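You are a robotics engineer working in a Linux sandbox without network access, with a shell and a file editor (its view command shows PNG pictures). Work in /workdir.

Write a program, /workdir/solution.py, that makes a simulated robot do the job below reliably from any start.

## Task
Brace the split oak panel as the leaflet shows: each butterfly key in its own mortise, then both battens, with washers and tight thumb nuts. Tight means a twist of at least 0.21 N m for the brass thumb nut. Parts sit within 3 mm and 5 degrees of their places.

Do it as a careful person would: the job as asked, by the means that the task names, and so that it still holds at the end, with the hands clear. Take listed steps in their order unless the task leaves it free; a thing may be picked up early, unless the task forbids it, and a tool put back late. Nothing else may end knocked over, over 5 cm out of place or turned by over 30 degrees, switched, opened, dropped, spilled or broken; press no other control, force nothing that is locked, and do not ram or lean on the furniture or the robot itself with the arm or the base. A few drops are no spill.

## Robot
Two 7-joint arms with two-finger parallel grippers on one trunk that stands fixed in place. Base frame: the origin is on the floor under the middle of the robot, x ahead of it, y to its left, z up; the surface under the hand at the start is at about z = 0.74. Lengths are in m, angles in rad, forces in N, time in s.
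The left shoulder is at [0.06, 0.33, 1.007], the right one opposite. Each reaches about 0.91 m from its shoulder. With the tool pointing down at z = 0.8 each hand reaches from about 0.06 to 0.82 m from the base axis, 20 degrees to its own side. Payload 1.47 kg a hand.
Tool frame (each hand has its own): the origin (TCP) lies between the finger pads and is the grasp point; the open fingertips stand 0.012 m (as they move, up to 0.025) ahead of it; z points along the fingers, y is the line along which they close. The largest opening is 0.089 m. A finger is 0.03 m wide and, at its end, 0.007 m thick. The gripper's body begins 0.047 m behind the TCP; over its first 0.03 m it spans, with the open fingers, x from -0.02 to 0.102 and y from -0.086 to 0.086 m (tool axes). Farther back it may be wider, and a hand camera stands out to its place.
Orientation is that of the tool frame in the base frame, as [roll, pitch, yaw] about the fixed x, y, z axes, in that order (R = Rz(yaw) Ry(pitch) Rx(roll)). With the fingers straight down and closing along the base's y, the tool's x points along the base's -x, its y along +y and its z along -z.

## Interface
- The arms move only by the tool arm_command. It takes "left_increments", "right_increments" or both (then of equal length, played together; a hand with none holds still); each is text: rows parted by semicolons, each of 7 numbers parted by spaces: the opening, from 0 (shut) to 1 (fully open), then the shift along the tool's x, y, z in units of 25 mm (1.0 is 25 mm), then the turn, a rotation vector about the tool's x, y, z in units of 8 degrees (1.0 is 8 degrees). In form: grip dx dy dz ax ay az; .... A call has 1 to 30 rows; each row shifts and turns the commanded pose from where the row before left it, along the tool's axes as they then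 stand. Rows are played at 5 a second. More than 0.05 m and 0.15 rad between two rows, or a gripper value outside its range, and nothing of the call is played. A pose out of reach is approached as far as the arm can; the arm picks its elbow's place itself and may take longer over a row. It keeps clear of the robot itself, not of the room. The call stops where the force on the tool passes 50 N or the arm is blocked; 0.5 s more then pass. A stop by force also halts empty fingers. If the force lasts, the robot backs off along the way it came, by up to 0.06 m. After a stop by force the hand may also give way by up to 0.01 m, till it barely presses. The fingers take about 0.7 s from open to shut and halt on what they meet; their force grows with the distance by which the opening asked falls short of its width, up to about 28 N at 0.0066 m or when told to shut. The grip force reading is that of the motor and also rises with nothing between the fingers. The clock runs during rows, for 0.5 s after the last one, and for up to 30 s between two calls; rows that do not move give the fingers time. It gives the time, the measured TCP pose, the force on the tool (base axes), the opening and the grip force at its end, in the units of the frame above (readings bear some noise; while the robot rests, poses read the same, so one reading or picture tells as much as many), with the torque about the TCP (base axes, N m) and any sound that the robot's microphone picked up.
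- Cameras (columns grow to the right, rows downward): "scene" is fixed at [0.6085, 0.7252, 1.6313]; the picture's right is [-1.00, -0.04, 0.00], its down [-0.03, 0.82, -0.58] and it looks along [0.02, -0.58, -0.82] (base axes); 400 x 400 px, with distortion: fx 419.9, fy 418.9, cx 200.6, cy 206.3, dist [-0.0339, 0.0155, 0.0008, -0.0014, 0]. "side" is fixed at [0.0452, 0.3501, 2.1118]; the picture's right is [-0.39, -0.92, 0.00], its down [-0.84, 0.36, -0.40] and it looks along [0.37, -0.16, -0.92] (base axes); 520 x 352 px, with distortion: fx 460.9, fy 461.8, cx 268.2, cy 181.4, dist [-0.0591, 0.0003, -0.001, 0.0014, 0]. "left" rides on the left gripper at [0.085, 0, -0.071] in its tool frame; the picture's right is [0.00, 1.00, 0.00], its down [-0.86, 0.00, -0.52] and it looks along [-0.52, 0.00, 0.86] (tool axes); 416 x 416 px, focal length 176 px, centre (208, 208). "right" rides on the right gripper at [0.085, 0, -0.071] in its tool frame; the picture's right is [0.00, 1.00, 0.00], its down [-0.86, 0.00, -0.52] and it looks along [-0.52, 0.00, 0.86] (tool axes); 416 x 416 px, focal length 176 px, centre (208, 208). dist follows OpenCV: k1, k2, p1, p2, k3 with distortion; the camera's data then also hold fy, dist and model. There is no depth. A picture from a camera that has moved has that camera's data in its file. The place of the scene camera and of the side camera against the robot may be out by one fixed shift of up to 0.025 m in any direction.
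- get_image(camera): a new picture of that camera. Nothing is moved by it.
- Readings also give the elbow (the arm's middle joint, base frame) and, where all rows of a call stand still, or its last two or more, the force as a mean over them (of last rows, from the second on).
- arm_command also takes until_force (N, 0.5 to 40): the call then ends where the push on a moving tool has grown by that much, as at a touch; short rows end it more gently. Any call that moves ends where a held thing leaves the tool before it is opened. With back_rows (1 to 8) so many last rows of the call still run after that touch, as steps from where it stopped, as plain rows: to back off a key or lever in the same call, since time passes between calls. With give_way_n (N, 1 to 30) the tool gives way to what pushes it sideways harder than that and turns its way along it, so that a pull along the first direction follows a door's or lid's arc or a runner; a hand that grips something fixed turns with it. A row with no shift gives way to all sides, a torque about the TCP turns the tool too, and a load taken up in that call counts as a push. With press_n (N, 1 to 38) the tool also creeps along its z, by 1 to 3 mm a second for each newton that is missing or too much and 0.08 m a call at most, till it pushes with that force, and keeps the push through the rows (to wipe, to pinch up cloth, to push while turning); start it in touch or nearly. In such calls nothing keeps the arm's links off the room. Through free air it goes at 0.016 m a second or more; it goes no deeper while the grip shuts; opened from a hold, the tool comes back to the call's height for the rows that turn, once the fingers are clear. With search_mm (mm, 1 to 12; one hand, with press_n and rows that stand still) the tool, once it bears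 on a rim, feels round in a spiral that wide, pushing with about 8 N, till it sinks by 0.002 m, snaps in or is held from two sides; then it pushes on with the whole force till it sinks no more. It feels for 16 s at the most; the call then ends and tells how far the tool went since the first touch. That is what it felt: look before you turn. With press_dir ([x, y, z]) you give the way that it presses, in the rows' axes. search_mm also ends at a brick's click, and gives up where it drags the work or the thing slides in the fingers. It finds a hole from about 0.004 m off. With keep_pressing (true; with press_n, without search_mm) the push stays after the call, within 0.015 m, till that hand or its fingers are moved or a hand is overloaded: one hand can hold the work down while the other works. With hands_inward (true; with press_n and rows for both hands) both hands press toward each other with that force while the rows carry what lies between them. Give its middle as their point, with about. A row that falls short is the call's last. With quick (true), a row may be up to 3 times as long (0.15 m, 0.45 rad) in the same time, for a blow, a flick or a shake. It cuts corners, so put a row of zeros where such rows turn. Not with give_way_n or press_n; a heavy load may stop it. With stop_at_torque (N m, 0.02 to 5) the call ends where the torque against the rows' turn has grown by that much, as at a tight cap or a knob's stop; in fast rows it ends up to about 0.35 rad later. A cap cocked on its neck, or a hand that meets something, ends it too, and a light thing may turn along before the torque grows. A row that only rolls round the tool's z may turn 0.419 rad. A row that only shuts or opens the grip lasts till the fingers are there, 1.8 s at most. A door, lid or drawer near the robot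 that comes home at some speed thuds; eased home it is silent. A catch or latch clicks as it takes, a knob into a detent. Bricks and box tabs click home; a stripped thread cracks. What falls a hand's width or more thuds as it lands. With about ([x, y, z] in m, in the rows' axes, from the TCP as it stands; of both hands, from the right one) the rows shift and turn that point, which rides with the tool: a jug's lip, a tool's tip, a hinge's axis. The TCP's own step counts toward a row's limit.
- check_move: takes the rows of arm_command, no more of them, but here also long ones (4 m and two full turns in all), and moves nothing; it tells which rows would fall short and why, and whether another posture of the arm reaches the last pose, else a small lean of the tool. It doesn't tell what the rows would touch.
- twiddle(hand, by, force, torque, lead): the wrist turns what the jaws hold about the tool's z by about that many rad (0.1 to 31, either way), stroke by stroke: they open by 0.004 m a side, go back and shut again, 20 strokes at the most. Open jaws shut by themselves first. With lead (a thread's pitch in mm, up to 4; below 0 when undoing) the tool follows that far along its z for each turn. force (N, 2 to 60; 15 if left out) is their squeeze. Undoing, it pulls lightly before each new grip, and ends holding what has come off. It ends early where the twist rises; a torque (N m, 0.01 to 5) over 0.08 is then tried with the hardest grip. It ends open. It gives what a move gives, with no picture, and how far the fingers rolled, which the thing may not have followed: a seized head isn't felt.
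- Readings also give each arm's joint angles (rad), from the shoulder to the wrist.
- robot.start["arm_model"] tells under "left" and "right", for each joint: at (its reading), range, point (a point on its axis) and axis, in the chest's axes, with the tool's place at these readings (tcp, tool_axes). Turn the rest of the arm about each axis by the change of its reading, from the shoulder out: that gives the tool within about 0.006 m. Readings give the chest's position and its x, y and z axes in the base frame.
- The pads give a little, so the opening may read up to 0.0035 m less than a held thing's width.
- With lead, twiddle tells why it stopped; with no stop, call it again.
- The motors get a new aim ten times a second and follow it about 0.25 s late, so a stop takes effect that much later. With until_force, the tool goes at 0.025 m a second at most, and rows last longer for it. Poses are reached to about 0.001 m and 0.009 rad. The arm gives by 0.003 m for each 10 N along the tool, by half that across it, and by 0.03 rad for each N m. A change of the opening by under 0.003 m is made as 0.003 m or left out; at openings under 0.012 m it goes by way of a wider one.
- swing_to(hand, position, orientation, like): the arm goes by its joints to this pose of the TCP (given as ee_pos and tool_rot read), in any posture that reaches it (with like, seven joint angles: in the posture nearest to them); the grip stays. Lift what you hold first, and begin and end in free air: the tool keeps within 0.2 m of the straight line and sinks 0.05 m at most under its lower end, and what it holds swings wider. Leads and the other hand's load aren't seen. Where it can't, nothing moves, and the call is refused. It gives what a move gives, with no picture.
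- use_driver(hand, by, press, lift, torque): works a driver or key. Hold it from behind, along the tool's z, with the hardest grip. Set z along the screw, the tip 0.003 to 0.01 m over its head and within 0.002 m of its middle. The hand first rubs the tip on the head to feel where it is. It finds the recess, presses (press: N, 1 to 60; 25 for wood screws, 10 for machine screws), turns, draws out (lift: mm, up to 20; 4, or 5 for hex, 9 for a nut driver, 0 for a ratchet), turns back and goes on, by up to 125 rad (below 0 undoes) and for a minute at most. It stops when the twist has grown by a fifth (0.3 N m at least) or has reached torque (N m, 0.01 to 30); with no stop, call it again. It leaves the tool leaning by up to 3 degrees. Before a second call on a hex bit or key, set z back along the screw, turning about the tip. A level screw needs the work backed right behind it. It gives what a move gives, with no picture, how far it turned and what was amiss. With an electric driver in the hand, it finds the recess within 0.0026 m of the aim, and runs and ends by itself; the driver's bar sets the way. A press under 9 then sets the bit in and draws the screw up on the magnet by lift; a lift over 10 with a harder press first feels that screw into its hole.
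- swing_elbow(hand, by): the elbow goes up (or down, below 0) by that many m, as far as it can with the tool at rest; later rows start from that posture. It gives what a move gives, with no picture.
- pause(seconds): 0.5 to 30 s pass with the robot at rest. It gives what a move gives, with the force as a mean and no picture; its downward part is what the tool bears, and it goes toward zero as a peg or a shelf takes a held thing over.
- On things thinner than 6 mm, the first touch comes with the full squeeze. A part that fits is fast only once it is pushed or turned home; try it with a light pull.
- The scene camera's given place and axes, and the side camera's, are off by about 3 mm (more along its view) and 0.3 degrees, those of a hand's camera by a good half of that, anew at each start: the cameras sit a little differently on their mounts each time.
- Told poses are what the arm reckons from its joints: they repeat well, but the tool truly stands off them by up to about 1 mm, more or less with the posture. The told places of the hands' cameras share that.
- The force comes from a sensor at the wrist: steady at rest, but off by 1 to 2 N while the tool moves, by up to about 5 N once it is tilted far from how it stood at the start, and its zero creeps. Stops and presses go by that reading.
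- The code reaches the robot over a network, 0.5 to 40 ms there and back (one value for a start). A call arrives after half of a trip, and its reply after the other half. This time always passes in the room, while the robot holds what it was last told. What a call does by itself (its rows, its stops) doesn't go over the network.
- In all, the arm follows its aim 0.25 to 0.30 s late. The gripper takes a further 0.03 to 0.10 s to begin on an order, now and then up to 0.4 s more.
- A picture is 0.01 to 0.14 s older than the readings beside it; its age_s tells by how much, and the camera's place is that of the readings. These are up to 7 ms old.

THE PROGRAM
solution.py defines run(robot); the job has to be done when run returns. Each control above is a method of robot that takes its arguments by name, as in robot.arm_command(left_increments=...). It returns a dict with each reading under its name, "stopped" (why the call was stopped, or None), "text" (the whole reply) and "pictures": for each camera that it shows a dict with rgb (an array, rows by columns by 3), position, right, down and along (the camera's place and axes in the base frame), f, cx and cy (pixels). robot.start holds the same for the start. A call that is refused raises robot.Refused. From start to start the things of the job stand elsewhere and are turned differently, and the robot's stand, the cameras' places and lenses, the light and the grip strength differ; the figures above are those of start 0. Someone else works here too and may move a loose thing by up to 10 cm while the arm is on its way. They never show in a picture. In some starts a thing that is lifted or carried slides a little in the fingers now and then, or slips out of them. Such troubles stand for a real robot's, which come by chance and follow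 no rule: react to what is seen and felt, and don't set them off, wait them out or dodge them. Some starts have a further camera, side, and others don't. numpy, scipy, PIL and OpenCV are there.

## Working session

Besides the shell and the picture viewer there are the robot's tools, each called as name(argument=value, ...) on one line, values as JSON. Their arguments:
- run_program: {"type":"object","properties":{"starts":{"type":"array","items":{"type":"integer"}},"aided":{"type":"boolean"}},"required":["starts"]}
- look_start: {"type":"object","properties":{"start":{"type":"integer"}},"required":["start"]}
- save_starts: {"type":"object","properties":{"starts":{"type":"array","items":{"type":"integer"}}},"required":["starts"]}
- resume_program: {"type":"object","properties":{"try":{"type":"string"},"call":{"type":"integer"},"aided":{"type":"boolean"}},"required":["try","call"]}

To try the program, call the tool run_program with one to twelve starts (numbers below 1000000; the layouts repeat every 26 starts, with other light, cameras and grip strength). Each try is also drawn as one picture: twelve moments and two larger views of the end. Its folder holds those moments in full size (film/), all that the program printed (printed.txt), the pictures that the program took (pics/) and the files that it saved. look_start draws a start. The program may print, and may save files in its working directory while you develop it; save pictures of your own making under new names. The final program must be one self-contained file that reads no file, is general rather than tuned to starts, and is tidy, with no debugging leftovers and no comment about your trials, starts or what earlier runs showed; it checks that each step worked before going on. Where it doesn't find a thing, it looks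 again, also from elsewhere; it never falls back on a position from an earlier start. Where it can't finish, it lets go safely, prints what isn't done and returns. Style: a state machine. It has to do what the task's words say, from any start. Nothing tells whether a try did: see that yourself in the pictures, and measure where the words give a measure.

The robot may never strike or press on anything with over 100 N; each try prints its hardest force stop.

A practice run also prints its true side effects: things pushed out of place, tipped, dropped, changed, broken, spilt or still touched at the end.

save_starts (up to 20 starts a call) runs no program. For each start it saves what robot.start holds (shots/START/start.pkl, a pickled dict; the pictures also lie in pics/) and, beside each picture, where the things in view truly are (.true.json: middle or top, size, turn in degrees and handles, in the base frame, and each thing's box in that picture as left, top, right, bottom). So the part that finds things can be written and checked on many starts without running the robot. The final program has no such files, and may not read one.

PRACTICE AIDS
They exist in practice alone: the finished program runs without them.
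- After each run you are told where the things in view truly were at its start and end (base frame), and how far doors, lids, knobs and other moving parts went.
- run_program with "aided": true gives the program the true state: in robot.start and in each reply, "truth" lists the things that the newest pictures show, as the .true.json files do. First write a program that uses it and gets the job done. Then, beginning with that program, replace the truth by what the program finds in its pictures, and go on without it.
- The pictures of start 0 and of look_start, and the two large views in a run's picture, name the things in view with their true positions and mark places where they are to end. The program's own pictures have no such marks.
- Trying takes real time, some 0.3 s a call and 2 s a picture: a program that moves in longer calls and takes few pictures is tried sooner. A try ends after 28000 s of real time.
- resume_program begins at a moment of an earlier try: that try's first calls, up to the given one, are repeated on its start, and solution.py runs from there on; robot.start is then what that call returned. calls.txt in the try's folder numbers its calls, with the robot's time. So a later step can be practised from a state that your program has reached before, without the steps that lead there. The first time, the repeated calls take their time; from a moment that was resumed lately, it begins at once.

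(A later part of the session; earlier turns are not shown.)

```bash
cd /workdir && cat src/e_hands.py src/f_plan.py
```

```text
# --------------------------------------------------------------------------- the arms

FINGERS_DOWN = np.diag([-1.0, 1.0, -1.0, 1.0])
WRIST_TURN_LIMIT = 2.6
ROW_SHIFT, ROW_TURN = 0.025, math.radians(8)        # the units of a row


class Setback(Exception):
    """A step did not work out; the job looks again and carries on from what it finds."""


def tool_pose(position, yaw, tilt=0.0):
    """Fingers down, the camera's side facing yaw + pi; a tilt about the closing line raises the camera."""
    return flat(*position, yaw) @ FINGERS_DOWN @ pose(turn=(0.0, tilt, 0.0))


def yaw_and_lean(tool):
    """Split an orientation into a turn about the vertical and, after it, a lean about a level axis."""
    axis = np.cross([0.0, 0.0, -1.0], tool[:3, 2])
    lean = unit(axis) * math.atan2(np.linalg.norm(axis), -tool[2, 2])
    return heading(pose(turn=-lean) @ tool @ FINGERS_DOWN), lean


def wrist(hand, tool):
    """The wrist's distance from the shoulder, and the last joint's turn from the middle of its range."""
    x, y, z = (tool[:3, 3] - SHOULDER[hand]) @ tool[:3, :3]
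    return math.hypot(z - WRIST_BACK, math.hypot(x, y) - WRIST_OFFSET), math.atan2(y, x)


def in_reach(hand, tool, slack=0.0):
    distance, turn = wrist(hand, tool)
    return WRIST_NEAREST - 0.04 < distance < WRIST_REACH + slack and abs(turn) < WRIST_TURN_LIMIT + 10 * slack


def bearing(hand, point):
    return math.atan2(point[1] - SHOULDER[hand][1], point[0] - SHOULDER[hand][0])


def between(hand, start, goal, shift=0.04, turn=0.13, start_turn=None):
    """Poses on the straight way from start to goal; the wrist goes round the way its joint allows."""
    (yaw0, lean0), (yaw1, lean1) = yaw_and_lean(start), yaw_and_lean(goal)
    start_turn = wrist(hand, start)[1] if start_turn is None else start_turn
    expected = wrist(hand, goal)[1] - start_turn + bearing(hand, goal[:3, 3]) - bearing(hand, start[:3, 3])
    swing = wrap(yaw1 - yaw0)
    if abs(swing) > 0.25:
        swing = expected + wrap(swing - expected)
    way = goal[:3, 3] - start[:3, 3]
    count = max(1, math.ceil(max(np.linalg.norm(way) / shift, math.hypot(swing, np.linalg.norm(lean1 - lean0)) / turn)))
    return [pose(start[:3, 3] + way * share, lean0 + (lean1 - lean0) * share) @ flat(0, 0, 0, yaw0 + swing * share)
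            @ FINGERS_DOWN for share in np.arange(1, count + 1) / count]


class Hand:
    """One arm with its gripper and camera."""

    def __init__(self, robot, name, readings):
        self.robot, self.name, self.readings = robot, name, readings
        self.grip = min(1.0, self.opening / MAX_OPENING)
        self.mount = CAMERA_MOUNT
        self.held_width = 0.0
        self.held = None            # the part between the fingers, with its frame in the tool's

    def read(self, what):
        return np.array(self.readings[f"{self.name}_{what}"], float)

    @property
    def tool(self):
        return pose(self.read("ee_pos"), Rotation.from_euler("xyz", self.read("tool_rot")).as_rotvec())

    @property
    def opening(self):
        return float(self.read("grip_width"))

    @property
    def turn(self):
        return SIDE[self.name] * self.read("joint angles")[6]

    def call(self, control, **arguments):
        try:
            reply = getattr(self.robot, control)(**arguments)
        except self.robot.Refused as refusal:
            raise Setback(f"{control} was refused: {refusal}") from refusal
        self.readings.update(reply)
        return reply

    def look(self):
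        picture = self.call("get_image", camera=self.name)["pictures"][self.name]
        return View(picture, self.tool, self.opening, self.mount)

    def play(self, steps, **options):
        """Play steps (shift and turn in the tool's axes); why the arm stopped early, or None."""
        for first in range(0, len(steps), 30):
            rows = [[self.grip, *np.divide(step[:3], ROW_SHIFT), *np.divide(step[3:], ROW_TURN)]
                    for step in steps[first:first + 30]]
            text = ";".join(" ".join(f"{value:.5f}" for value in row) for row in rows)
            stopped = self.call("arm_command", **{f"{self.name}_increments": text}, **options)["stopped"]
            if stopped:
                return stopped
        return None

    def steps_through(self, goals):
        here, turn, steps = self.tool, self.turn, []
        for goal in goals:
            for there in between(self.name, here, goal, start_turn=turn):
                step = np.linalg.inv(here) @ there
                steps.append(np.r_[step[:3, 3], Rotation.from_matrix(step[:3, :3]).as_rotvec()])
                here = there
            turn = None
        return steps

    def miss(self, goal):
        error = np.linalg.inv(self.tool) @ goal
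        return np.linalg.norm(error[:3, 3]), Rotation.from_matrix(error[:3, :3]).magnitude()

    def go(self, *goals, opening=None):
        """Move through free air by way of these poses."""
        if opening is not None:
            self.grip = min(1.0, opening / MAX_OPENING)
        stopped = self.play(self.steps_through(goals) + [np.zeros(6)])
        if not stopped and 0.005 < self.miss(goals[-1])[0] < 0.05:
            stopped = self.play(self.steps_through(goals[-1:]))
        distance, angle = self.miss(goals[-1])
        if stopped or distance > 0.008 or angle > 0.05:
            raise Setback(f"the {self.name} hand did not get where it was sent ({stopped or 'out of reach'})")

    def settle(self, goal, within=0.0003, tries=4):
        """Go to a pose close by and nudge till the tool stands over it; the joints move in small jumps."""
        self.go(goal)
        for _ in range(tries):
            tool = self.tool
            error, twist = goal[:3, 3] - tool[:3, 3], Rotation.from_matrix(goal[:3, :3] @ tool[:3, :3].T).as_rotvec()
            if np.linalg.norm(error[:2]) < within and abs(error[2]) < 0.001 and abs(twist[2]) < 0.007:
                break
            self.play([0.6 * np.r_[error @ tool[:3, :3], twist @ tool[:3, :3]]])

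    def feel(self, rise, force, shift=0.004):
        """Move straight up or down till something pushes back; whether something did."""
        count = max(1, math.ceil(abs(rise) / shift))
        step = np.r_[self.tool[2, :3] * rise / count, 0.0, 0.0, 0.0]
        touched = self.play([step] * count, until_force=force) is not None
        self.check_hold()
        return touched

    def check_hold(self):
        if self.held and abs(self.opening - self.held_width) > 0.003:
            raise Setback(f"the {self.held.shape.name} slipped from the {self.name} hand")

    def press(self, force, rows=4, **options):
        """Push straight down with this force."""
        return self.play([np.zeros(6)] * rows, press_n=force,
                         press_dir=[round(float(v), 4) for v in -self.tool[2, :3]], **options)

    def roll(self, angle, **options):
        """Turn about the tool's own axis, clockwise as seen from above; why the arm stopped early, or None."""
        count = math.ceil(abs(angle) / 0.41)
        return self.play([np.r_[np.zeros(5), angle / count]] * count, **options) if abs(angle) > 0.05 else None

    def open_to(self, opening):
        self.grip = min(1.0, opening / MAX_OPENING)
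        self.play([np.zeros(6)])


def overhead(hand, spot, height):
    """A pose whose camera looks down on a spot of the table from this height, with the fingers out of the way."""
    yaw = bearing(hand, spot)
    for tilt, outward in ((0.54, 0.0), (0.35, 0.0), (0.15, 0.0), (0.0, 0.03), (0.0, 0.08), (0.0, 0.13)):
        tool = tool_pose((0.0, 0.0, 0.0), yaw + math.pi, tilt)
        tool[:3, 3] = apply(flat(*spot[:2], TABLE_Z + height, yaw), np.array([outward, 0.0, 0.0])) - (tool @ CAMERA_MOUNT)[:3, 3]
        if wrist(hand, tool)[0] > WRIST_NEAREST:
            break
    return tool
# --------------------------------------------------------------------------- room to move

WORK_AREA = Grid.around((0.60, 0.10), 0.50, 0.80, 0.002)
MARGINS = (0.002, 0.004, 0.008, 0.014)


def filled(blocks, spacing):
    """Points all through six-sided blocks, each given by its eight corners."""
    clouds = []
    for block in blocks:
        cloud = block.reshape(2, 2, 2, 3)
        for axis in range(3):
            low, high = np.take(cloud, 0, axis), np.take(cloud, 1, axis)
            count = 1 + math.ceil(np.linalg.norm(high - low, axis=-1).max() / spacing)
            cloud = np.linspace(low, high, count, axis=axis)
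        clouds.append(cloud.reshape(-1, 3))
    return np.vstack(clouds)


@lru_cache(maxsize=None)
def finger_points(opening_mm):
    return filled(finger_blocks(opening_mm / 1000), 0.008)


BODY_POINTS = filled(BODY_BLOCKS, 0.02)


def underside(shape):
    return filled([box_corners(*np.outer((shape.length, shape.width, 0.0), (-0.5, 0.5)))], 0.008)


class Relief:
    """How high things stand over each cell of the work area."""

    def __init__(self, panel, leaflet, parts, bare):
        self.bare = bare
        heights = np.full((WORK_AREA.rows, WORK_AREA.columns), TABLE_Z, np.float32)
        mat = rectangle(*np.add(PANEL_SIZE, 2 * CRADLE_MARGIN))
        bodies = [panel_corners(panel)[:4], apply(panel, at_height(mat, MAT_HEIGHT - PANEL_HEIGHT))]
        bodies += [apply(panel, at_height(rectangle(BLOCK_LENGTH, BLOCK_LENGTH) + corner - np.sign(corner) * BLOCK_LENGTH / 2,
                                          BLOCK_HEIGHT - PANEL_HEIGHT)) for corner in mat]
        bodies += [apply(stud, at_height(circle(0.007), 0.0)) for stud in studs(panel)]
        bodies += [apply(part.frame, at_height(outline(part.shape), part.shape.height)) for part in parts]
        for top in sorted(bodies, key=lambda top: top[:, 2].max()):
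            WORK_AREA.paint([top], top[:, 2].max(), heights)
        if leaflet is not None:
            x, y, _ = np.moveaxis(apply(np.linalg.inv(leaflet), WORK_AREA.points(TABLE_Z)), -1, 0)
            tent = ramp(x, -0.006, LEAFLET_LEAN - 0.006) * LEAFLET_HEIGHT * (np.abs(y) < LEAFLET_WIDTH / 2 + 0.005)
            wall = x > LEAFLET_DEPTH + 0.005        # the leaflet stands with its back to a wall
            heights = np.maximum(heights, TABLE_Z + tent + wall).astype(np.float32)
        self.heights, self.grown = heights, {}

    def over(self, points, margin):
        """How far each point is above the highest thing within the margin round it."""
        if margin not in self.grown:
            size = 2 * round(margin / WORK_AREA.cell) + 1
            self.grown[margin] = cv2.dilate(self.heights, cv2.getStructuringElement(cv2.MORPH_ELLIPSE, (size, size)))
        return points[:, 2] - WORK_AREA.values(self.grown[margin], points)

    def crowding(self, tool, opening):
        """The cost of the things round the gripper at this pose; endless where it would touch one."""
        fingers, body = apply(tool, finger_points(round(opening * 1000))), apply(tool, BODY_POINTS)
        cost = 0.0
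        for margin, price in zip(MARGINS, (math.inf, 0.5, 0.15, 0.04)):
            if self.over(fingers, margin).min() < 0.0 or self.over(body, 2 * margin + 0.004).min() < 0.006:
                cost = price
                break
        low = fingers[fingers[:, 2] < TABLE_Z + 0.02]
        return cost + (0.5 * np.mean(1 - WORK_AREA.values(self.bare, low)) if len(low) else 0.0)

    def headroom(self, tool, points):
        """How far the tool has to rise for these points of it to pass well over everything."""
        places = apply(tool, points)
        foreign = TABLE_Z + 0.02 * (1 - WORK_AREA.values(self.bare, places)) - places[:, 2]
        return 0.015 + max(-self.over(places, 0.02).min(), foreign.max())

    def route(self, hand, goal, opening):
        """Poses that take a hand up, across and down to the goal, no higher than they need to be."""
        points = [finger_points(round(width * 1000)) for width in (hand.opening, opening)] + [BODY_POINTS]
        if hand.held:
            points.append(apply(hand.held.frame, underside(hand.held.shape)))
        points, start, routes = np.vstack(points), hand.tool, []
        stride = 0.025 if hand.held else 0.04
        straight = between(hand.name, start, goal, 0.01, start_turn=hand.turn)
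        for back in (0.0, 0.07, 0.14, 0.22):
            via = flat(-back, 0.0, 0.0) @ straight[len(straight) // 2]
            path = [start, *between(hand.name, start, via, stride, start_turn=hand.turn),
                    *between(hand.name, via, goal, stride)]
            level = max(tool[2, 3] + self.headroom(tool, points) for tool in path)
            path = [raised(tool, max(level - tool[2, 3], 0.0)) for tool in path]
            distances = [wrist(hand.name, tool)[0] for tool in path]
            strain = max(max(distances) - WRIST_REACH, WRIST_NEAREST - min(distances), 0.0)
            routes.append((6 * level + back + 20 * strain, path))
        return min(routes, key=lambda route: route[0])[1] + [goal]

    def free_spots(self, radius):
        """Places on the bare table with this much room round them."""
        free = (self.bare > 0.5) & (self.heights < TABLE_Z + 0.001)
        room = cv2.distanceTransform(free.astype(np.uint8), cv2.DIST_L2, 5) * WORK_AREA.cell
        return WORK_AREA.points(TABLE_Z)[::10, ::10][room[::10, ::10] > radius]


# --------------------------------------------------------------------------- grips

TILTS = (0.0, 0.07, -0.07, 0.14, -0.14, 0.21, 0.30, -0.25, 0.40, 0.50, 0.60, 0.70, 0.80, 0.90)
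ROLLS = (0.0, 0.12, -0.12, 0.24, -0.24)
FITTING_TILT = 0.15         # a part is fitted with the tool at least this upright
HOVER = 0.05


@dataclass(frozen=True)
class Hold:
    """A way to hold a part, in the part's frame."""
    yaw: float
    width: float
    tip: float              # the height of the fingers' lowest corner
    edge: float             # the most that a tilted fingertip may rise at the part's middle
    along: float = 0.0
    fits: bool = True       # whether the part can be fitted while held so

    def tool(self, tilt, roll=0.0):
        """The tool's pose: tilted about its closing line, then rolled about the level line across it."""
        sign = 1 if tilt >= 0 else -1
        slope = abs(math.tan(tilt)) + 1e-6
        inset = min(FINGER_HALF_WIDTH * math.cos(tilt), (self.edge - self.tip) * (1 / slope - slope) / 2)
        tip = self.tip if roll == 0 else 0.002 + (self.width / 2 + 0.016) * abs(roll)
        corner = flat(self.along, 0.0, tip, self.yaw) @ pose((sign * inset, 0.0, 0.0), (roll, 0.0, 0.0))
        return corner @ tool_pose((0.0, 0.0, 0.0), 0.0, tilt) @ pose((sign * FINGER_HALF_WIDTH, 0.0, -fingertip(self.width)))


def holds(shape):
    if shape.round:
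        tip, edge = (0.0012, 0.006) if shape is WASHER else (0.003, 0.013)
        return [Hold(yaw, shape.width, tip, edge) for yaw in np.radians(np.arange(0, 360, 15))]
    if shape is BATTEN:
        return [Hold(yaw, shape.width, 0.005, 0.016, along, abs(along) < 0.03)
                for yaw in (0.0, math.pi) for along in (0.0, -0.02, 0.02, -0.05, 0.05)]
    across = shape.waist + (shape.width - shape.waist) * FINGER_HALF_WIDTH / (shape.length / 2)
    return [hold for yaw in (0.0, math.pi) for hold in (
        Hold(yaw + math.pi / 2, shape.length, 0.012, 0.020),
        Hold(yaw + math.pi / 2, shape.length, 0.004, 0.018, fits=False),
        Hold(yaw, across, 0.004, 0.018, fits=False))]


def same_ways(shape, frame):
    """The frames in which a part looks just as it does in this one."""
    turns = np.radians(np.arange(0, 360, 15 if shape.round else 180))
    return [frame @ flat(0.0, 0.0, 0.0, turn) for turn in turns]


def posture_cost(name, tool):
    """Endless out of reach; else it grows toward the limits of the arm."""
    if not (in_reach(name, tool) and in_reach(name, raised(tool, HOVER), slack=0.006)):
        return math.inf
    distance, turn = wrist(name, tool)
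    return 0.15 * float(ramp(distance, WRIST_REACH - 0.03, WRIST_REACH)) + 0.03 * abs(turn) + 0.2 * max(abs(turn) - 2.0, 0.0)


def best_landing(name, shape, held, frames, relief, opening):
    """The cheapest of these frames to set a part down in, held so in the tool's frame: (cost, frame)."""
    options = [(math.inf, None)]
    for frame in frames:
        tool = frame @ np.linalg.inv(held)
        cost = posture_cost(name, tool)
        if cost < min(option[0] for option in options):
            options.append((cost + relief.crowding(tool, opening), frame))
    return min(options, key=lambda option: option[0])


@dataclass
class Grip:
    hand: str
    hold: Hold
    tilt: float
    roll: float
    opening: float          # of the fingers as they go down round the part
    cost: float
    place: object = None    # where the part goes straight to; without one it is first set down in easy reach


def best_grip(part, relief, places, panel, names=tuple(SIDE)):
    """The cheapest way to pick a part up, for one of these places if it can go there at once; or None."""
    best = Grip("", None, 0.0, 0.0, 0.0, math.inf)
    for roll, tilt, name, hold in product((0.0,) if part.shape.round else ROLLS, TILTS, names, holds(part.shape)):
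        direct = hold.fits and roll == 0 and abs(tilt) < FITTING_TILT
        cost = abs(tilt) + abs(roll) * (1.5 + 20 * hold.width) + 4 * abs(hold.along) + 10 * hold.tip * (not direct)
        if cost + (not direct) >= best.cost:
            continue
        tool = part.frame @ hold.tool(tilt, roll)
        cost += posture_cost(name, tool)
        if cost + (not direct) >= best.cost:
            continue
        openings = [min(hold.width + play, MAX_OPENING) for play in (0.018, 0.011, 0.007)]
        crowding, opening = min((relief.crowding(tool, opening) + price, opening)
                                for opening, price in zip(openings, (0.0, 0.2, 0.7)))
        options = [(1.0, None)]
        if direct and cost + crowding < best.cost:
            options += [(best_landing(name, part.shape, np.linalg.inv(hold.tool(tilt)),
                                      same_ways(part.shape, panel @ place.seat), relief,
                                      hold.width + RELEASE)[0] + place.price(name, panel), place)
                        for place in places]
        onward, place = min(options, key=lambda option: option[0])
        if cost + crowding + onward < best.cost:
            best = Grip(name, hold, tilt, roll, opening, cost + crowding + onward, place)
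    return best if best.cost < math.inf else None


RELEASE = 0.010             # how much the fingers open to let go


# --------------------------------------------------------------------------- the leaflet's steps

@dataclass(eq=False)
class Place:
    """Where a part belongs, in the panel's frame."""
    name: str
    shape: Shape
    seat: np.ndarray        # the part's frame once it is home
    entry: float            # its height over the seat when it first meets the mortise's rim or the stud
    slide: float = 0.0      # its height over the seat when it has been pushed as far as it goes
    done: bool = False
    tries: int = 0

    def price(self, name, panel):
        """A nut has to be turned with the tool upright, which takes more reach than setting it on."""
        if self.shape is not NUT:
            return 0.0
        x, y, z = (panel @ self.seat)[:3, 3]
        return posture_cost(name, tool_pose((x, y, z + 0.03), bearing(name, (x, y)) + math.pi))


def leaflet_steps():
    sides = {"first": -1, "second": 1}
    corners = {f"{end} stud of the {side} batten": (sx * STUD_X, sy * STUD_Y)
               for side, sy in sides.items() for end, sx in (("far", 1), ("near", -1))}
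    on_washer = BATTEN.height + WASHER.height
    return [[Place(key.name, key, flat(0.0, MORTISE_Y[key], -MORTISE_DEPTH), MORTISE_DEPTH) for key in KEYS],
            [Place(f"{side} batten", BATTEN, flat(0.0, sy * STUD_Y, 0.0), STUD_HEIGHT) for side, sy in sides.items()],
            [Place(f"washer on the {name}", WASHER, flat(*xy, BATTEN.height), STUD_HEIGHT - BATTEN.height)
             for name, xy in corners.items()],
            [Place(f"thumb nut on the {name}", NUT, flat(*xy, on_washer), STUD_HEIGHT - on_washer,
                   STUD_HEIGHT - on_washer - NUT_LEAD_IN) for name, xy in corners.items()]]
```

```bash
cd /workdir && cat src/g_job.py; cat dev/log.py dev/util.py dev/resume.py dev/build.sh
```

```text
# --------------------------------------------------------------------------- the job

class State(Enum):
    LOCATE = auto()
    CALIBRATE = auto()
    SURVEY = auto()
    CHOOSE = auto()
    PICK = auto()
    SET_DOWN = auto()
    FIT = auto()
    THREAD = auto()
    TIGHTEN = auto()
    CHECK = auto()
    RECOVER = auto()
    FINISH = auto()
    DONE = auto()


FAMILIES = ((KEYS, 0.002), ((BATTEN,), 0.003), ((WASHER,), 0.002), ((NUT,), 0.002))     # with the cell to search by
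LIKELY = 0.45               # the least score of a part that counts as found
SURVEY_SPOTS = {"left": ((0.15, -0.08), (0.15, 0.10), (0.22, 0.29), (0.04, 0.30), (-0.18, 0.28), (-0.19, 0.0)),
                "right": ((0.21, -0.28), (0.03, -0.29), (-0.18, -0.24))}     # from the panel's middle
MAX_SETBACKS = 6
STROKE, MAX_STROKES = 4.5, 14
TWIST = 0.27


class Job:
    def __init__(self, robot):
        self.robot = robot
        readings = dict(robot.start)
        self.hands = {name: Hand(robot, name, readings) for name in SIDE}
        self.hand = None            # the hand at work; the other waits at its side
        self.panel = self.leaflet = None
        self.bare = np.zeros((WORK_AREA.rows, WORK_AREA.columns), np.float32)
        self.loose = []
        self.steps = leaflet_steps()
        self.part = self.place = self.grip = None
        self.setbacks = self.surveys = 0

    def run(self, state=State.LOCATE):
        while state is not State.DONE:
            try:
                state = getattr(self, state.name.lower())()
            except Setback as setback:
                print(f"{state.name.lower()}: {setback}")
                self.setbacks += 1
                state = (State.DONE if state is State.FINISH else
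                         State.FINISH if self.setbacks > MAX_SETBACKS else State.RECOVER)

    # ----------------------------------------------------------------------- what is known

    @property
    def places(self):
        return [place for step in self.steps for place in step]

    @property
    def fitted(self):
        return [Part(place.shape, self.panel @ place.seat) for place in self.places if place.done]

    @property
    def open_mortises(self):
        return [place.shape for place in self.steps[0] if not place.done]

    @property
    def next_places(self):
        """The open places of the leaflet's first unfinished step."""
        for step in self.steps:
            if not all(place.done for place in step):
                return [place for place in step if not place.done]
        return []

    def missing(self, shape):
        return (sum(place.shape is shape and not place.done for place in self.places)
                - sum(part.shape is shape for part in self.loose))

    def relief(self, but=None):
        parts = [part for part in self.loose if part is not but] + self.fitted
        return Relief(self.panel, self.leaflet, parts, self.bare)

    def table_only(self, view):
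        bodies = [panel_corners(self.panel), panel_corners(self.panel, CRADLE_MARGIN)[4:]]
        bodies += [solid(part) for part in self.fitted]
        return view.without(bodies + ([] if self.leaflet is None else [leaflet_corners(self.leaflet)]))

    # ----------------------------------------------------------------------- moving about

    def travel(self, goal, opening=None):
        width = self.hand.opening if opening is None else opening
        self.hand.go(*self.relief().route(self.hand, goal, width), opening=opening)
        self.hand.check_hold()

    def park(self):
        name = self.hand.name
        self.travel(tool_pose(SHOULDER[name] + [0.30, SIDE[name] * 0.21, 0.04], math.pi), MAX_OPENING)

    def use(self, name):
        """Send the other hand to its side and work with this one."""
        if self.hand is not self.hands[name]:
            self.hand = self.hand or self.hands["left" if name == "right" else "right"]
            self.park()
            self.hand = self.hands[name]

    def look_down(self, spot, height):
        self.travel(overhead(self.hand.name, spot, height), MAX_OPENING)
        return self.hand.look()

    # ----------------------------------------------------------------------- getting one's bearings

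    def locate(self):
        views = [View(self.robot.start["pictures"][name], hand.tool, hand.opening) for name, hand in self.hands.items()]
        self.panel = next((panel for panel in map(find_panel, views) if panel is not None), None)
        if self.panel is None:
            return State.FINISH
        self.leaflet = find_leaflet(views, self.panel)
        return State.CALIBRATE

    def calibrate(self):
        for name in ("right", "left"):
            self.use(name)
            away = self.panel[:2, 3] - SHOULDER[name][:2]
            spot = SHOULDER[name][:2] + unit(away) * min(np.linalg.norm(away), 0.62)
            views = []
            for turn in (-1.3, 0.0, 1.3):
                self.travel(tool_pose((*spot, self.panel[2, 3] + 0.15), bearing(name, spot) + math.pi + turn), MAX_OPENING)
                views.append(self.hand.look())
            views.append(self.look_down(spot, 0.25))
            result = calibrate(views, self.panel, self.open_mortises)
            if result is None:
                raise Setback(f"the {name} camera's pictures of the panel do not agree")
            self.hand.mount, self.panel = result
        return State.SURVEY

    def survey(self):
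        views = []
        aside = 0.04 * min(self.surveys, 1) * np.array([-abs(math.cos(self.surveys)), math.sin(2.0 * self.surveys)])
        for name in sorted(SIDE, key=lambda name: name != self.hand.name):
            self.use(name)
            views += [self.look_down(self.panel[:2, 3] + spot + aside, 0.26) for spot in SURVEY_SPOTS[name]]
        self.surveys += 1
        leaflet = find_leaflet(views, self.panel)
        self.leaflet = self.leaflet if leaflet is None else leaflet
        views = [self.table_only(view) for view in views]
        self.bare = bare_table(views, self.panel, WORK_AREA)
        self.loose = []
        self.take_stock(views, self.panel[:2, 3] + [0.03, 0.0], 0.39, 0.48)
        return State.CHOOSE

    def take_stock(self, views, centre, half_x, half_y):
        """Add the parts that these views show to the loose ones, as far as any are missing."""
        found = [part for shapes, cell in FAMILIES if any(self.missing(shape) > 0 for shape in shapes)
                 for part in match(views, shapes, Grid.around(centre, half_x, half_y, cell))]
        taken = list(self.loose)
        for part in sorted(found, key=lambda part: -part.score):
            if part.score < LIKELY or any(overlap(part, other) for other in taken):
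                continue
            taken.append(part)
            around = at_height(circle(0.06) + part.position, TABLE_Z)
            ours = not part.shape.round or np.mean(WORK_AREA.values(self.bare, around)) > 0.25
            if ours and self.missing(part.shape) > 0:
                self.loose.append(part)

    # ----------------------------------------------------------------------- fetching a part

    def plan_grip(self, part, names=tuple(SIDE)):
        places = [place for place in self.next_places if place.shape is part.shape]
        return best_grip(part, self.relief(but=part), places, self.panel, names)

    def choose(self):
        if not self.next_places:
            return State.FINISH
        wanted = {place.shape for place in self.next_places}
        options = [(self.plan_grip(part), part) for part in self.loose if part.shape in wanted]
        options = [(grip, part) for grip, part in options if grip]
        if not options:
            raise Setback("no part for the next step is to be seen within reach")
        self.grip, self.part = min(options, key=lambda option: option[0].cost + 0.3 * (option[0].hand != self.hand.name))
        return State.PICK

    def sighting(self, view, part):
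        """The part as this view shows it near where it was last seen, or None."""
        half = part.shape.length / 2 + 0.025
        grid = Grid.around(part.position, half, half, 0.002 if part.shape is BATTEN else 0.001)
        found = match([self.table_only(view)], (part.shape,), grid)
        return next((other for other in found if np.linalg.norm(other.position - part.position) < 0.015), None)

    def pick(self):
        self.use(self.grip.hand)
        hand, part = self.hand, self.part
        seen = self.sighting(self.look_down(part.position, 0.19), part)
        if seen is None or seen.score < LIKELY:
            print(f"the {part.shape.name} is no longer where it was; looking round for it")
            self.loose.remove(part)
            views = [self.look_down(part.position + [back, 0.0], 0.28) for back in (-0.09, 0.0)]
            self.take_stock([self.table_only(view) for view in views], part.position, 0.22, 0.22)
            return State.SURVEY if self.missing(part.shape) > 0 else State.CHOOSE
        part.frame = seen.frame
        grip = self.grip = self.plan_grip(part, (hand.name,))
        if grip is None:
            raise Setback(f"there is no room to grip the {part.shape.name}")
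        tool = part.frame @ grip.hold.tool(grip.tilt, grip.roll)
        self.travel(raised(tool, HOVER), grip.opening)
        self.sighting(hand.look(), part)
        hand.settle(raised(tool, part.shape.height), within=0.0006, tries=2)
        if hand.feel(tool[2, 3] - hand.tool[2, 3], 4.0):
            if hand.tool[2, 3] > tool[2, 3] + 0.003:
                raise Setback(f"the fingers met something on their way down round the {part.shape.name}")
            hand.go(raised(hand.tool, 0.001))
        hand.open_to(0.0)
        self.loose.remove(part)
        if abs(hand.opening - grip.hold.width) > 0.004:
            raise Setback(f"the fingers closed to {hand.opening * 1000:.0f} mm, which is not the {part.shape.name}")
        held = np.linalg.inv(grip.hold.tool(grip.tilt))
        if grip.roll == 0:
            held[[0, 2], 3] = (np.linalg.inv(hand.tool) @ part.frame)[[0, 2], 3]
        hand.held, hand.held_width = Part(part.shape, held), hand.opening
        hand.feel(0.012, 12.0)
        self.place = grip.place
        return State.FIT if grip.place else State.SET_DOWN

    def set_down(self):
        """Put the part that is held on the bare table, where it can be picked up with an upright tool."""
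        hand, held, relief = self.hand, self.hand.held, self.relief()
        spots = relief.free_spots(held.shape.length / 2 + (0.01 if held.shape is BATTEN else 0.035))
        spots = [spot for spot in spots if 0.3 < np.linalg.norm(spot[:2] - SHOULDER["left"][:2]) < 0.66]
        spots.sort(key=lambda spot: np.linalg.norm(spot - hand.tool[:3, 3]) + np.linalg.norm(spot - self.panel[:3, 3]))
        options = []
        for spot in spots:
            frames = [flat(*spot, yaw) for yaw in np.radians(np.arange(0, 360, 30))]
            cost, frame = best_landing(hand.name, held.shape, held.frame, frames, relief, hand.held_width + 2 * RELEASE)
            if frame is not None:
                onward = self.plan_grip(Part(held.shape, frame))
                options.append((cost + (onward.cost if onward else 9.0) + 0.02 * len(options), frame))
                if len(options) >= 8:
                    break
        if not options:
            raise Setback(f"there is no free spot for the {held.shape.name}")
        frame = min(options, key=lambda option: option[0])[1]
        self.travel(raised(frame @ np.linalg.inv(held.frame), 0.018))
        hand.feel(-0.026, 3.0)
        self.loose.append(Part(held.shape, frame))
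        self.let_go()
        return State.CHOOSE

    def let_go(self):
        hand = self.hand
        hand.held = None
        hand.open_to(hand.opening + RELEASE)
        hand.go(raised(hand.tool, 0.035))

    # ----------------------------------------------------------------------- fitting it

    def measure_hold(self, views):
        """Fit the held part's frame to its edges in the pictures. Flat pads leave it only a slide or a swing."""
        held = self.hand.held
        closing = np.abs(held.frame[1, :3])
        shifts, turns = np.array([0.002, 0.002, 0.0005]) * (1 - 0.85 * closing), 0.004 + 0.016 * closing
        fit = fit_pose(views, part_edges(held.shape), held.frame, (*shifts, *turns), (5, 3, 2), in_hand=True)
        if fit.match < 0.5:
            raise Setback(f"the {held.shape.name} has shifted in the fingers")
        held.frame = fit.frame

    def measure_panel(self, views):
        """The panel's frame as the arm reckons it in this posture."""
        held = self.hand.held
        views = [view.without([solid(part, 0.002) for part in self.fitted + [Part(held.shape, view.tool @ held.frame)]])
                 for view in views]
        fit = fit_pose(views, panel_edges(self.open_mortises), self.panel,
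                       (0.002, 0.002, 0.001, 0.002, 0.002, 0.01), (5, 3, 2), faint=0.6)
        if fit.match < 0.6:
            raise Setback("the panel is not where it was")
        self.panel = flat(*fit.frame[:3, 3], heading(fit.frame))

    def fit(self):
        hand, place, held = self.hand, self.place, self.hand.held
        _, frame = best_landing(hand.name, place.shape, held.frame, same_ways(place.shape, self.panel @ place.seat),
                                self.relief(), hand.held_width + RELEASE)
        if frame is None:
            return State.SET_DOWN
        seat = np.linalg.inv(self.panel) @ frame

        def over_seat(height):
            return raised(self.panel @ seat @ np.linalg.inv(held.frame), height)

        def height():
            return hand.tool[2, 3] - over_seat(0.0)[2, 3]

        self.travel(over_seat(place.entry + 0.035))
        views = [hand.look()]
        hand.go(over_seat(place.entry + 0.012))
        views.append(hand.look())
        self.measure_hold(views[:1])
        self.measure_panel(views)
        hand.settle(over_seat(place.entry + 0.003))
        for _ in range(3):
            hand.feel(place.slide - height() - 0.003, 4.0, shift=0.003)
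            if height() < place.slide + 0.0025:
                break
            hand.press(10.0, search_mm=3)
        hand.press(10.0)
        hand.check_hold()
        if height() > place.slide + 0.002:
            raise Setback(f"the {place.name} stops {(height() - place.slide) * 1000:.0f} mm short")
        if place.shape is NUT:
            return State.THREAD
        self.let_go()
        return State.CHECK

    def round_nut(self, height, turn):
        """Stand the open fingers upright round a nut that is this high over its seat, the wrist turned so far."""
        hand = self.hand
        x, y, z = (self.panel @ self.place.seat)[:3, 3]
        hand.open_to(NUT.width + RELEASE)
        hand.roll(hand.turn - turn)
        hand.settle(tool_pose((x, y, z + height + 0.004 + fingertip(NUT.width)), yaw_and_lean(hand.tool)[0]),
                    within=0.0006, tries=1)

    def thread(self):
        """Run the nut down its stud, stroke by stroke under a light push, till it begins to bind."""
        hand = self.hand
        hand.held = None
        for stroke in range(MAX_STROKES):
            self.round_nut(max(self.place.slide - stroke * STROKE / (2 * math.pi) * THREAD_PITCH_MM / 1000, 0.0), STROKE / 2)
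            hand.open_to(0.0)
            if abs(hand.opening - NUT.width) > 0.003:
                raise Setback(f"the {self.place.name} is not between the fingers")
            if hand.roll(STROKE, press_n=4.0, stop_at_torque=0.1):
                return State.TIGHTEN
        raise Setback(f"the {self.place.name} does not take its thread")

    def tighten(self):
        hand = self.hand
        for _ in range(3):
            self.round_nut(0.0, 0.0)
            reply = hand.call("twiddle", hand=hand.name, by=3.0, force=25, torque=TWIST, lead=THREAD_PITCH_MM)
            if "rose to the torque" in (reply["stopped"] or ""):
                break
        self.round_nut(0.0, 0.0)
        hand.call("twiddle", hand=hand.name, by=0.5, force=25, torque=TWIST, lead=THREAD_PITCH_MM)
        self.let_go()
        return State.CHECK

    def check(self):
        place = self.place
        views = [self.hand.look(), self.look_down((self.panel @ place.seat)[:2, 3], 0.20)]
        fit = fit_pose(views, part_edges(place.shape), self.panel @ place.seat, (0.003,) * 3 + (0.05,) * 3, (5, 3, 2))
        place.done = True
        return State.CHOOSE

    # ----------------------------------------------------------------------- setbacks and the end

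    def recover(self):
        hand = self.hand
        if hand.held and abs(hand.opening - hand.held_width) < 0.003:
            hand.feel(0.045, 20.0)
            return State.SET_DOWN
        self.let_go()
        return State.SURVEY

    def finish(self):
        for place in self.places:
            if not place.done:
                print(f"not done: the {place.name}")
        if self.hand:
            if self.hand.held:
                self.let_go()
            self.park()
        return State.DONE


def run(robot):
    Job(robot).run()
import pickle as _pickle, sys as _sys, re as _re
np.set_printoptions(precision=1,suppress=True,linewidth=200)
_count=[0]; _L=open('log.txt','w'); _T=[0.0]; _TRUTH={}; _N=[0]
def _log(*a): _L.write('%6.1f #%d '%(_T[0],_N[0])+' '.join(str(x) for x in a)+'\n'); _L.flush()
_print=print
def print(*a): _print('%.0f'%_T[0],*a); _log('PRINT',*a)
def _six(A,B):
    d=np.linalg.inv(A)@B; return np.r_[d[:3,3],Rotation.from_matrix(d[:3,:3]).as_rotvec()]*1000
_look=Hand.look
def _logged_look(self):
    v=_look(self)
    f=_sys._getframe(1); tag=f.f_code.co_name
    if tag=='look_down': tag=f.f_back.f_code.co_name.strip('<>')+'D'
    J=_JOB[0]
    _pickle.dump(dict(png=cv2.imencode('.png',v.rgb.astype(np.uint8))[1],f=v.focal,cx=208.,cy=208.,tool=v.tool,opening=v.opening,mount=v.mount,hand=self.name,t=self.readings['t'],truth=self.readings.get('truth'),
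        panel=J and J.panel,leaflet=J and J.leaflet,held=self.held and (self.held.shape.name,self.held.frame),place=J and J.place and J.place.name,done=J and [p.name for p in J.places if p.done],part=J and J.part and (J.part.shape.name,J.part.frame)),open('v_%03d_%s_%s.pkl'%(_count[0],self.name[0],tag),'wb'))
    _log('  look',_count[0],tag); v.number=_count[0]; _count[0]+=1
    return v
Hand.look=_logged_look
_call=Hand.call
def _logged_call(self,control,**k):
    r=_call(self,control,**k); _N[0]+=1; _T[0]=self.readings['t']
    if control!='get_image':
        opt={a:b for a,b in k.items() if 'increments' not in a and a not in('press_dir','hand')}
        short=_re.findall(r'fell short[^\n]*|[^\n]*(?:first touch|sound|rolled|search)[^\n]*',r['text'])
        if opt or r['stopped'] or short or _sys._getframe(2).f_code.co_name=='open_to':
            _log('   ',self.name[0],control[:7],opt,'pos',self.tool[:3,3]*1000,'w %.1f'%(self.opening*1000),'F',self.read('ft_force'),'Tz %.3f'%self.read('wrist_torque')[2],'yaw %.3f'%yaw_and_lean(self.tool)[0],'j7 %.2f'%self.turn,'STOP '+r['stopped'][:70] if r['stopped'] else '',[s[:160] for s in short] or '')
    return r
Hand.call=_logged_call
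_fit_pose=fit_pose
def fit_pose(views,edges,frame,*a,**k):
    r=_fit_pose(views,edges,frame,*a,**k); _log('  fit',_sys._getframe(1).f_code.co_name,_six(frame,r.frame),'match %.2f seen %.2f'%(r.match,r.seen)); return r
def _parts(tr): return [(t['name'].split()[-1][:3]+t['name'][0],*[round(c*1000) for c in t['centre']],t['yaw'],t.get('tilt')) for t in tr or [] if any(k in t['name'] for k in('key','batten','washer','thumb'))]
_recover=Job.recover
def _seen_recover(self):
    h=self.hand
    if h and h.held:
        at=(h.tool@h.held.frame)[:3,3]*1000; v=h.look(); kind=h.held.shape.name.split()[-1][:3]
        _log('  TRUTH held at',at,sorted([p for p in _parts(h.readings.get('truth')) if p[0][:3]==kind],key=lambda p:np.linalg.norm(p[1:3]-at[:2]))[:2])
    return _recover(self)
Job.recover=_seen_recover
_JOB=[None]
def _dump(J,name):
    P=lambda p: p and (p.shape.name,p.frame)
    _pickle.dump(dict(state=name,panel=J.panel,leaflet=J.leaflet,bare=cv2.imencode('.png',(J.bare*255).astype(np.uint8))[1],loose=[P(p) for p in J.loose],done=[p.done for p in J.places],hand=J.hand and J.hand.name,
        hands={n:(h.mount,P(h.held),h.held_width,h.grip) for n,h in J.hands.items()},part=P(J.part),place=J.place and J.place.name,readings={k:v for k,v in J.hands['left'].readings.items() if k.startswith(('left_','right_'))}),open('s_%04d_%s.pkl'%(_N[0],name),'wb'))
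def _wrap(name):
    f=getattr(Job,name)
    def g(self,*a,**k):
        _JOB[0]=self
        if name in('recover','thread','choose'): _dump(self,name)
        _log(name.upper(),self.hand and self.hand.name,self.place.name if name in('fit','tighten','check') else '')
        r=f(self,*a,**k)
        if name=='survey': _log('  loose',[(p.shape.name[:7],*np.round(p.position,3).tolist(),round(float(p.score),2)) for p in self.loose])
        if name=='calibrate': _log('  panel',self.panel[:3,3]*1000)
        if name in('pick',) and self.grip: G=self.grip; _log('  grip',self.part.shape.name,self.part.position*1000,G.hand,'tilt',G.tilt,'roll',G.roll,'w %.0f'%(G.hold.width*1000),'cost %.2f'%G.cost,G.place and G.place.name)
        return r
    setattr(Job,name,g)
for _s in State:
    if _s is not State.DONE: _wrap(_s.name.lower())
_sighting=Job.sighting
def _logged_sighting(self,view,part):
    r=_sighting(self,view,part); _log('  sight',part.shape.name,r and ('%.2f'%r.score,(r.position-part.position)*1000)); return r
Job.sighting=_logged_sighting
_settle=Hand.settle
def _logged_settle(self,goal,**k):
    _settle(self,goal,**k); _log('  settled',(self.tool[:3,3]-goal[:3,3])*1000,_six(goal,self.tool)[3:],'goal',goal[:3,3]*1000)
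Hand.settle=_logged_settle
import pickle, json, numpy as np, cv2
def start(n): return pickle.load(open(f'/workdir/shots/{n}/start.pkl','rb'))
def truth(n):
    out={}
    import glob
    for f in glob.glob(f'/workdir/shots/{n}/pics/*.true.json'):
        for t in json.load(open(f))['things']:
            out[(t['name'],tuple(t['centre']))]=t
    return list(out.values())
def save(name,rgb): cv2.imwrite('/workdir/v/'+name,cv2.cvtColor(rgb,cv2.COLOR_RGB2BGR))
def up(im,k): return cv2.resize(im,None,fx=k,fy=k,interpolation=cv2.INTER_CUBIC)
def sheet(ims,cols):
    h=max(i.shape[0] for i in ims); w=max(i.shape[1] for i in ims)
    rows=(len(ims)+cols-1)//cols
    o=np.zeros((rows*h,cols*w,3),np.uint8)
    for k,i in enumerate(ims):
        if i.ndim==2: i=np.dstack([i]*3)
        o[k//cols*h:k//cols*h+i.shape[0],k%cols*w:k%cols*w+i.shape[1]]=i
    return o
import glob
def pics(run,pat='*'):
    return [pickle.load(open(f,'rb')) for f in sorted(glob.glob(f'/workdir/runs/{run}*/pic_{pat}.pkl'))]
def proj(p,X):
    d=np.asarray(X,float)-p['position']
    z=d@p['along']; x=d@p['right']/z; y=d@p['down']/z
    if 'dist' in p:
        k1,k2,p1,p2,k3=p['dist']; r2=x*x+y*y; k=1+k1*r2+k2*r2*r2+k3*r2**3
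        x,y=x*k+2*p1*x*y+p2*(r2+2*x*x), y*k+p1*(r2+2*y*y)+2*p2*x*y
    return np.stack([p['cx']-.5+p['f']*x,p['cy']-.5+p.get('fy',p['f'])*y],-1)
def ortho(p,x0,x1,y0,y1,z,res):
    xs=np.arange(x0,x1,res); ys=np.arange(y0,y1,res)
    X=np.stack(np.meshgrid(xs,ys,[z],indexing='ij'),-1)[:,:,0]
    uv=proj(p,X).astype(np.float32)
    return cv2.remap(p['rgb'],uv[...,0],uv[...,1],cv2.INTER_CUBIC)
def mkview(S,p,h=None,L=None):
    L=L or p['last']; h=h or p.get('cam','left')
    T=np.eye(4); T[:3,:3]=S.Rotation.from_euler('xyz',L[h+'_tool_rot']).as_matrix(); T[:3,3]=L[h+'_ee_pos']
    return S.View(p,T,L[h+'_grip_width'])
PANEL={0:(.614,.125),1:(.564,.075),3:(.564,.175),10:(.564,.175),12:(.564,.175),6:(.564,.225),11:(.564,.225),13:(.564,.225),4:(.564,.025),5:(.564,.025),7:(.564,.025),14:(.564,.025),25:(.564,.025)}
def panel_xy(n): return PANEL.get(n%26,(.564,.125))
def views(S,run,pat='*'):
    out=[]
    for f in sorted(glob.glob(f'/workdir/runs/{run}/v_{pat}.pkl')):
        p=pickle.load(open(f,'rb'))
        v=S.View(dict(rgb=cv2.imdecode(p['png'],1),f=p['f'],cx=p['cx'],cy=p['cy']),p['tool'],p['opening'],p['mount'])
        v.hand=p['hand']; v.t=p['t']; v.truth=p['truth']; v.file=f.split('/')[-1]; v.extra=p
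        out.append(v)
    return out
def u8(x): return np.clip(x,0,255).astype(np.uint8)
def tparts(S,n):
    import math
    names={'extra large butterfly key':S.KEYS[0],'medium butterfly key':S.KEYS[1],'large butterfly key':S.KEYS[2],'small butterfly key':S.KEYS[3],'pale batten':S.BATTEN,'thick white washer':S.WASHER,'brass thumb nut':S.NUT}
    out=[]
    for t in (truth(n%26) if isinstance(n,int) else n):
        if t['name'] in names:
            c=t['centre']; sh=names[t['name']]
            if any(s is sh and np.hypot(*(f[:2,3]-c[:2]))<.004 for s,f in out): continue
            out.append((sh,S.flat(c[0],c[1],c[2]-sh.height/2,math.radians(t['yaw']+90))))
    return out
#!/usr/bin/env python3
# resume.py RUN CALL [STATE] [extra.py]: builds solution.py that takes up the job from a state dump
import sys,glob,base64,subprocess,zlib
run,call=sys.argv[1],int(sys.argv[2])
f=sorted(glob.glob(f'/workdir/runs/{run}/s_{call:04d}_*.pkl'))[-1]
state=sys.argv[3] if len(sys.argv)>3 else ''
blob=base64.b64encode(zlib.compress(open(f,'rb').read())).decode()
open('/workdir/dev/_resume.py','w').write(f'''
import base64 as _b64, zlib as _zl
def restored(robot):
    D=_pickle.loads(_zl.decompress(_b64.b64decode("{blob}")))
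    shapes={{s.name:s for s in (*KEYS,BATTEN,WASHER,NUT)}}
    P=lambda p: p and Part(shapes[p[0]],p[1],0.9)
    for k,v in D['readings'].items(): robot.start.setdefault(k,v)
    J=Job(robot); _JOB[0]=J; _N[0]={call}
    J.panel,J.leaflet,J.bare=D['panel'],D['leaflet'],cv2.imdecode(D['bare'],0).astype(np.float32)/255
    J.loose=[P(p) for p in D['loose']]
    for p,d in zip(J.places,D['done']): p.done=d
    for n,(m,h,w,g) in D['hands'].items(): H=J.hands[n]; H.mount,H.held,H.held_width,H.grip=m,P(h),w,g
    J.hand=J.hands[D['hand']]; J.part=P(D['part']); J.place=next((p for p in J.places if p.name==D['place']),None)
    return J,State[("{state}" or D['state']).upper()]
def run(robot):
    J,s=restored(robot); J.run(s)
''')
subprocess.run(['/workdir/dev/build.sh','dev/log.py','dev/_resume.py',*sys.argv[4:]],check=True)
print(f)
#!/bin/bash
# build.sh [extra files...] : concatenates src into solution.py (and dev/sol.py for offline tests)
cd /workdir; python3 - "$@" <<'P'
import glob,sys
s='\n\n'.join(open(f).read().strip('\n')+'\n' for f in sorted(glob.glob('src/*.py')))
open('dev/sol.py','w').write(s)
for f in sys.argv[1:]: s+='\n\n'+open(f).read()
open('solution.py','w').write(s)
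compile(s,'solution.py','exec')
P
```

```bash
cd /workdir && cp -r src bak/src_015 && ls runs | tail -15; ls runs/015_start4 | head -20; for s in 4 5 7; do echo "=== $s"; grep -n -E "PRINT|fell short|grip " runs/015_start$s/log.txt | cut -c1-330 | head -30; done
```

```text
013_start0
013_start2
014_start2
015_start10
015_start11
015_start12
015_start13
015_start14
015_start3
015_start4
015_start5
015_start6
015_start7
015_start8
015_start9
calls.txt
film
film.png
log.txt
pics
printed.txt
s_0038_choose.pkl
s_0065_choose.pkl
s_0089_choose.pkl
s_0114_choose.pkl
s_0121_choose.pkl
s_0133_choose.pkl
s_0163_choose.pkl
s_0185_choose.pkl
s_0208_choose.pkl
s_0218_recover.pkl
s_0224_choose.pkl
s_0236_recover.pkl
s_0242_choose.pkl
s_0254_recover.pkl
=== 4
35:  96.3 #49   grip small key [ 439.  -215.8] left tilt 0.0 roll 0.0 w 42 cost 0.05 small key
59: 126.8 #74   grip large key [372.   76.2] left tilt 0.0 roll 0.0 w 64 cost 0.07 large key
83: 156.0 #97   grip medium key [609.5 321.7] left tilt 0.0 roll 0.0 w 53 cost 0.20 medium key
101: 183.5 #117 PRINT the extra large key is no longer where it was; looking round for it
104: 187.9 #121   grip extra large key [ 790.  -264.8] right tilt 0.21 roll 0.0 w 20 cost 1.59 None
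115: 199.6 #129   grip extra large key [ 849.5 -267.3] right tilt 0.4 roll 0.0 w 20 cost 1.78 None
129: 230.7 #144   grip extra large key [361.5 -59.5] left tilt 0.0 roll 0.0 w 75 cost 0.04 extra large key
155: 276.1 #172   grip batten [537.  259.2] left tilt 0.0 roll 0.0 w 26 cost 0.06 second batten
179: 309.4 #194   grip batten [ 603.  -277.8] right tilt 0.0 roll 0.0 w 26 cost 0.08 first batten
203: 338.1 #216   grip washer [ 732.  -147.8] right tilt 0.0 roll 0.0 w 24 cost 0.22 washer on the near stud of the second batten
205: 343.0 #218 PRINT fit: the right hand did not get where it was sent (out of reach)
223: 368.4 #234   grip washer [400.  20.] right tilt 0.0 roll 0.0 w 24 cost 0.05 washer on the near stud of the second batten
225: 371.5 #236 PRINT fit: the right hand did not get where it was sent (out of reach)
243: 395.8 #252   grip washer [399. 100.] right tilt 0.0 roll 0.0 w 24 cost 0.06 washer on the near stud of the second batten
245: 398.8 #254 PRINT fit: the right hand did not get where it was sent (out of reach)
263: 422.0 #269   grip washer [400. 101.] right tilt 0.0 roll 0.0 w 24 cost 0.06 washer on the near stud of the second batten
265: 424.9 #271 PRINT fit: the right hand did not get where it was sent (out of reach)
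283: 448.5 #286   grip washer [400.  21.] right tilt 0.0 roll 0.0 w 24 cost 0.05 washer on the near stud of the second batten
285: 451.6 #288 PRINT fit: the right hand did not get where it was sent (out of reach)
303: 474.2 #302   grip washer [399. 101.] right tilt 0.0 roll 0.0 w 24 cost 0.06 washer on the near stud of the second batten
305: 477.1 #304 PRINT fit: the right hand did not get where it was sent (out of reach)
323: 500.2 #319   grip washer [400. 101.] right tilt 0.0 roll 0.0 w 24 cost 0.06 washer on the near stud of the second batten
325: 502.9 #321 PRINT fit: the right hand did not get where it was sent (out of reach)
327: 502.9 #321 PRINT not done: the washer on the far stud of the first batten
328: 502.9 #321 PRINT not done: the washer on the near stud of the first batten
329: 502.9 #321 PRINT not done: the washer on the far stud of the second batten
330: 502.9 #321 PRINT not done: the washer on the near stud of the second batten
331: 502.9 #321 PRINT not done: the thumb nut on the far stud of the first batten
332: 502.9 #321 PRINT not done: the thumb nut on the near stud of the first batten
333: 502.9 #321 PRINT not done: the thumb nut on the far stud of the second batten
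=== 5
35:  91.4 #47   grip extra large key [ 495.9 -306.5] right tilt 0.0 roll 0.0 w 75 cost 0.29 extra large key
61: 148.8 #77   grip small key [ 332.4 -202. ] left tilt 0.0 roll 0.0 w 42 cost 0.06 small key
86: 182.0 #102 PRINT pick: the fingers closed to 0 mm, which is not the medium key
110: 236.4 #132   grip large key [703.  288.8] left tilt 0.0 roll 0.0 w 64 cost 0.11 large key
134: 271.8 #157   grip medium key [725.5 207.3] left tilt 0.0 roll 0.0 w 53 cost 0.49 medium key
158: 302.3 #182   grip batten [330.  135.8] left tilt 0.0 roll 0.0 w 26 cost 0.07 second batten
182: 336.1 #205   grip batten [ 500.  -224.2] right tilt 0.0 roll 0.0 w 26 cost 0.04 first batten
206: 366.3 #230   grip washer [719.  -99.2] right tilt 0.0 roll 0.0 w 24 cost 0.21 washer on the near stud of the second batten
208: 370.6 #232 PRINT fit: the right hand did not get where it was sent (out of reach)
226: 398.3 #248   grip washer [635.  369.8] left tilt 0.0 roll 0.0 w 24 cost 0.03 washer on the near stud of the first batten
250: 431.9 #274   grip washer [797.  306.8] left tilt 0.14 roll 0.0 w 24 cost 0.34 washer on the near stud of the second batten
274: 461.4 #297   grip washer [402.  39.] left tilt 0.0 roll 0.0 w 24 cost 0.07 washer on the far stud of the second batten
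292: 493.8 #319 PRINT pick: the right hand did not get where it was sent (out of reach)
295: 496.3 #322 PRINT recover: the right hand did not get where it was sent (out of reach)
298: 498.9 #325 PRINT recover: the right hand did not get where it was sent (out of reach)
301: 501.5 #328 PRINT recover: the right hand did not get where it was sent (out of reach)
304: 504.0 #331 PRINT recover: the right hand did not get where it was sent (out of reach)
306: 504.0 #331 PRINT not done: the washer on the far stud of the first batten
307: 504.0 #331 PRINT not done: the thumb nut on the far stud of the first batten
308: 504.0 #331 PRINT not done: the thumb nut on the near stud of the first batten
309: 504.0 #331 PRINT not done: the thumb nut on the far stud of the second batten
310: 504.0 #331 PRINT not done: the thumb nut on the near stud of the second batten
=== 7
35:  89.0 #46   grip extra large key [390.3 -14.6] right tilt 0.0 roll 0.0 w 75 cost 0.09 extra large key
59: 123.9 #71   grip medium key [442.3 298.4] left tilt 0.0 roll 0.0 w 53 cost 0.08 medium key
83: 154.6 #92   grip large key [709.8 257.9] left tilt 0.0 roll 0.0 w 64 cost 0.10 large key
109: 203.4 #119   grip small key [ 394.8 -142.1] left tilt 0.0 roll 0.0 w 42 cost 0.10 small key
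127: 233.8 #140 PRINT pick: the right hand did not get where it was sent (out of reach)
145: 280.6 #166 PRINT pick: the right hand did not get where it was sent (out of reach)
163: 327.9 #192 PRINT pick: the right hand did not get where it was sent (out of reach)
181: 375.0 #218 PRINT pick: the right hand did not get where it was sent (out of reach)
199: 422.1 #244 PRINT pick: the right hand did not get where it was sent (out of reach)
217: 469.6 #270 PRINT pick: the right hand did not get where it was sent (out of reach)
235: 516.9 #296 PRINT pick: the right hand did not get where it was sent (out of reach)
237: 516.9 #296 PRINT not done: the first batten
238: 516.9 #296 PRINT not done: the second batten
239: 516.9 #296 PRINT not done: the washer on the far stud of the first batten
240: 516.9 #296 PRINT not done: the washer on the near stud of the first batten
241: 516.9 #296 PRINT not done: the washer on the far stud of the second batten
242: 516.9 #296 PRINT not done: the washer on the near stud of the second batten
243: 516.9 #296 PRINT not done: the thumb nut on the far stud of the first batten
244: 516.9 #296 PRINT not done: the thumb nut on the near stud of the first batten
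245: 516.9 #296 PRINT not done: the thumb nut on the far stud of the second batten
246: 516.9 #296 PRINT not done: the thumb nut on the near stud of the second batten
```

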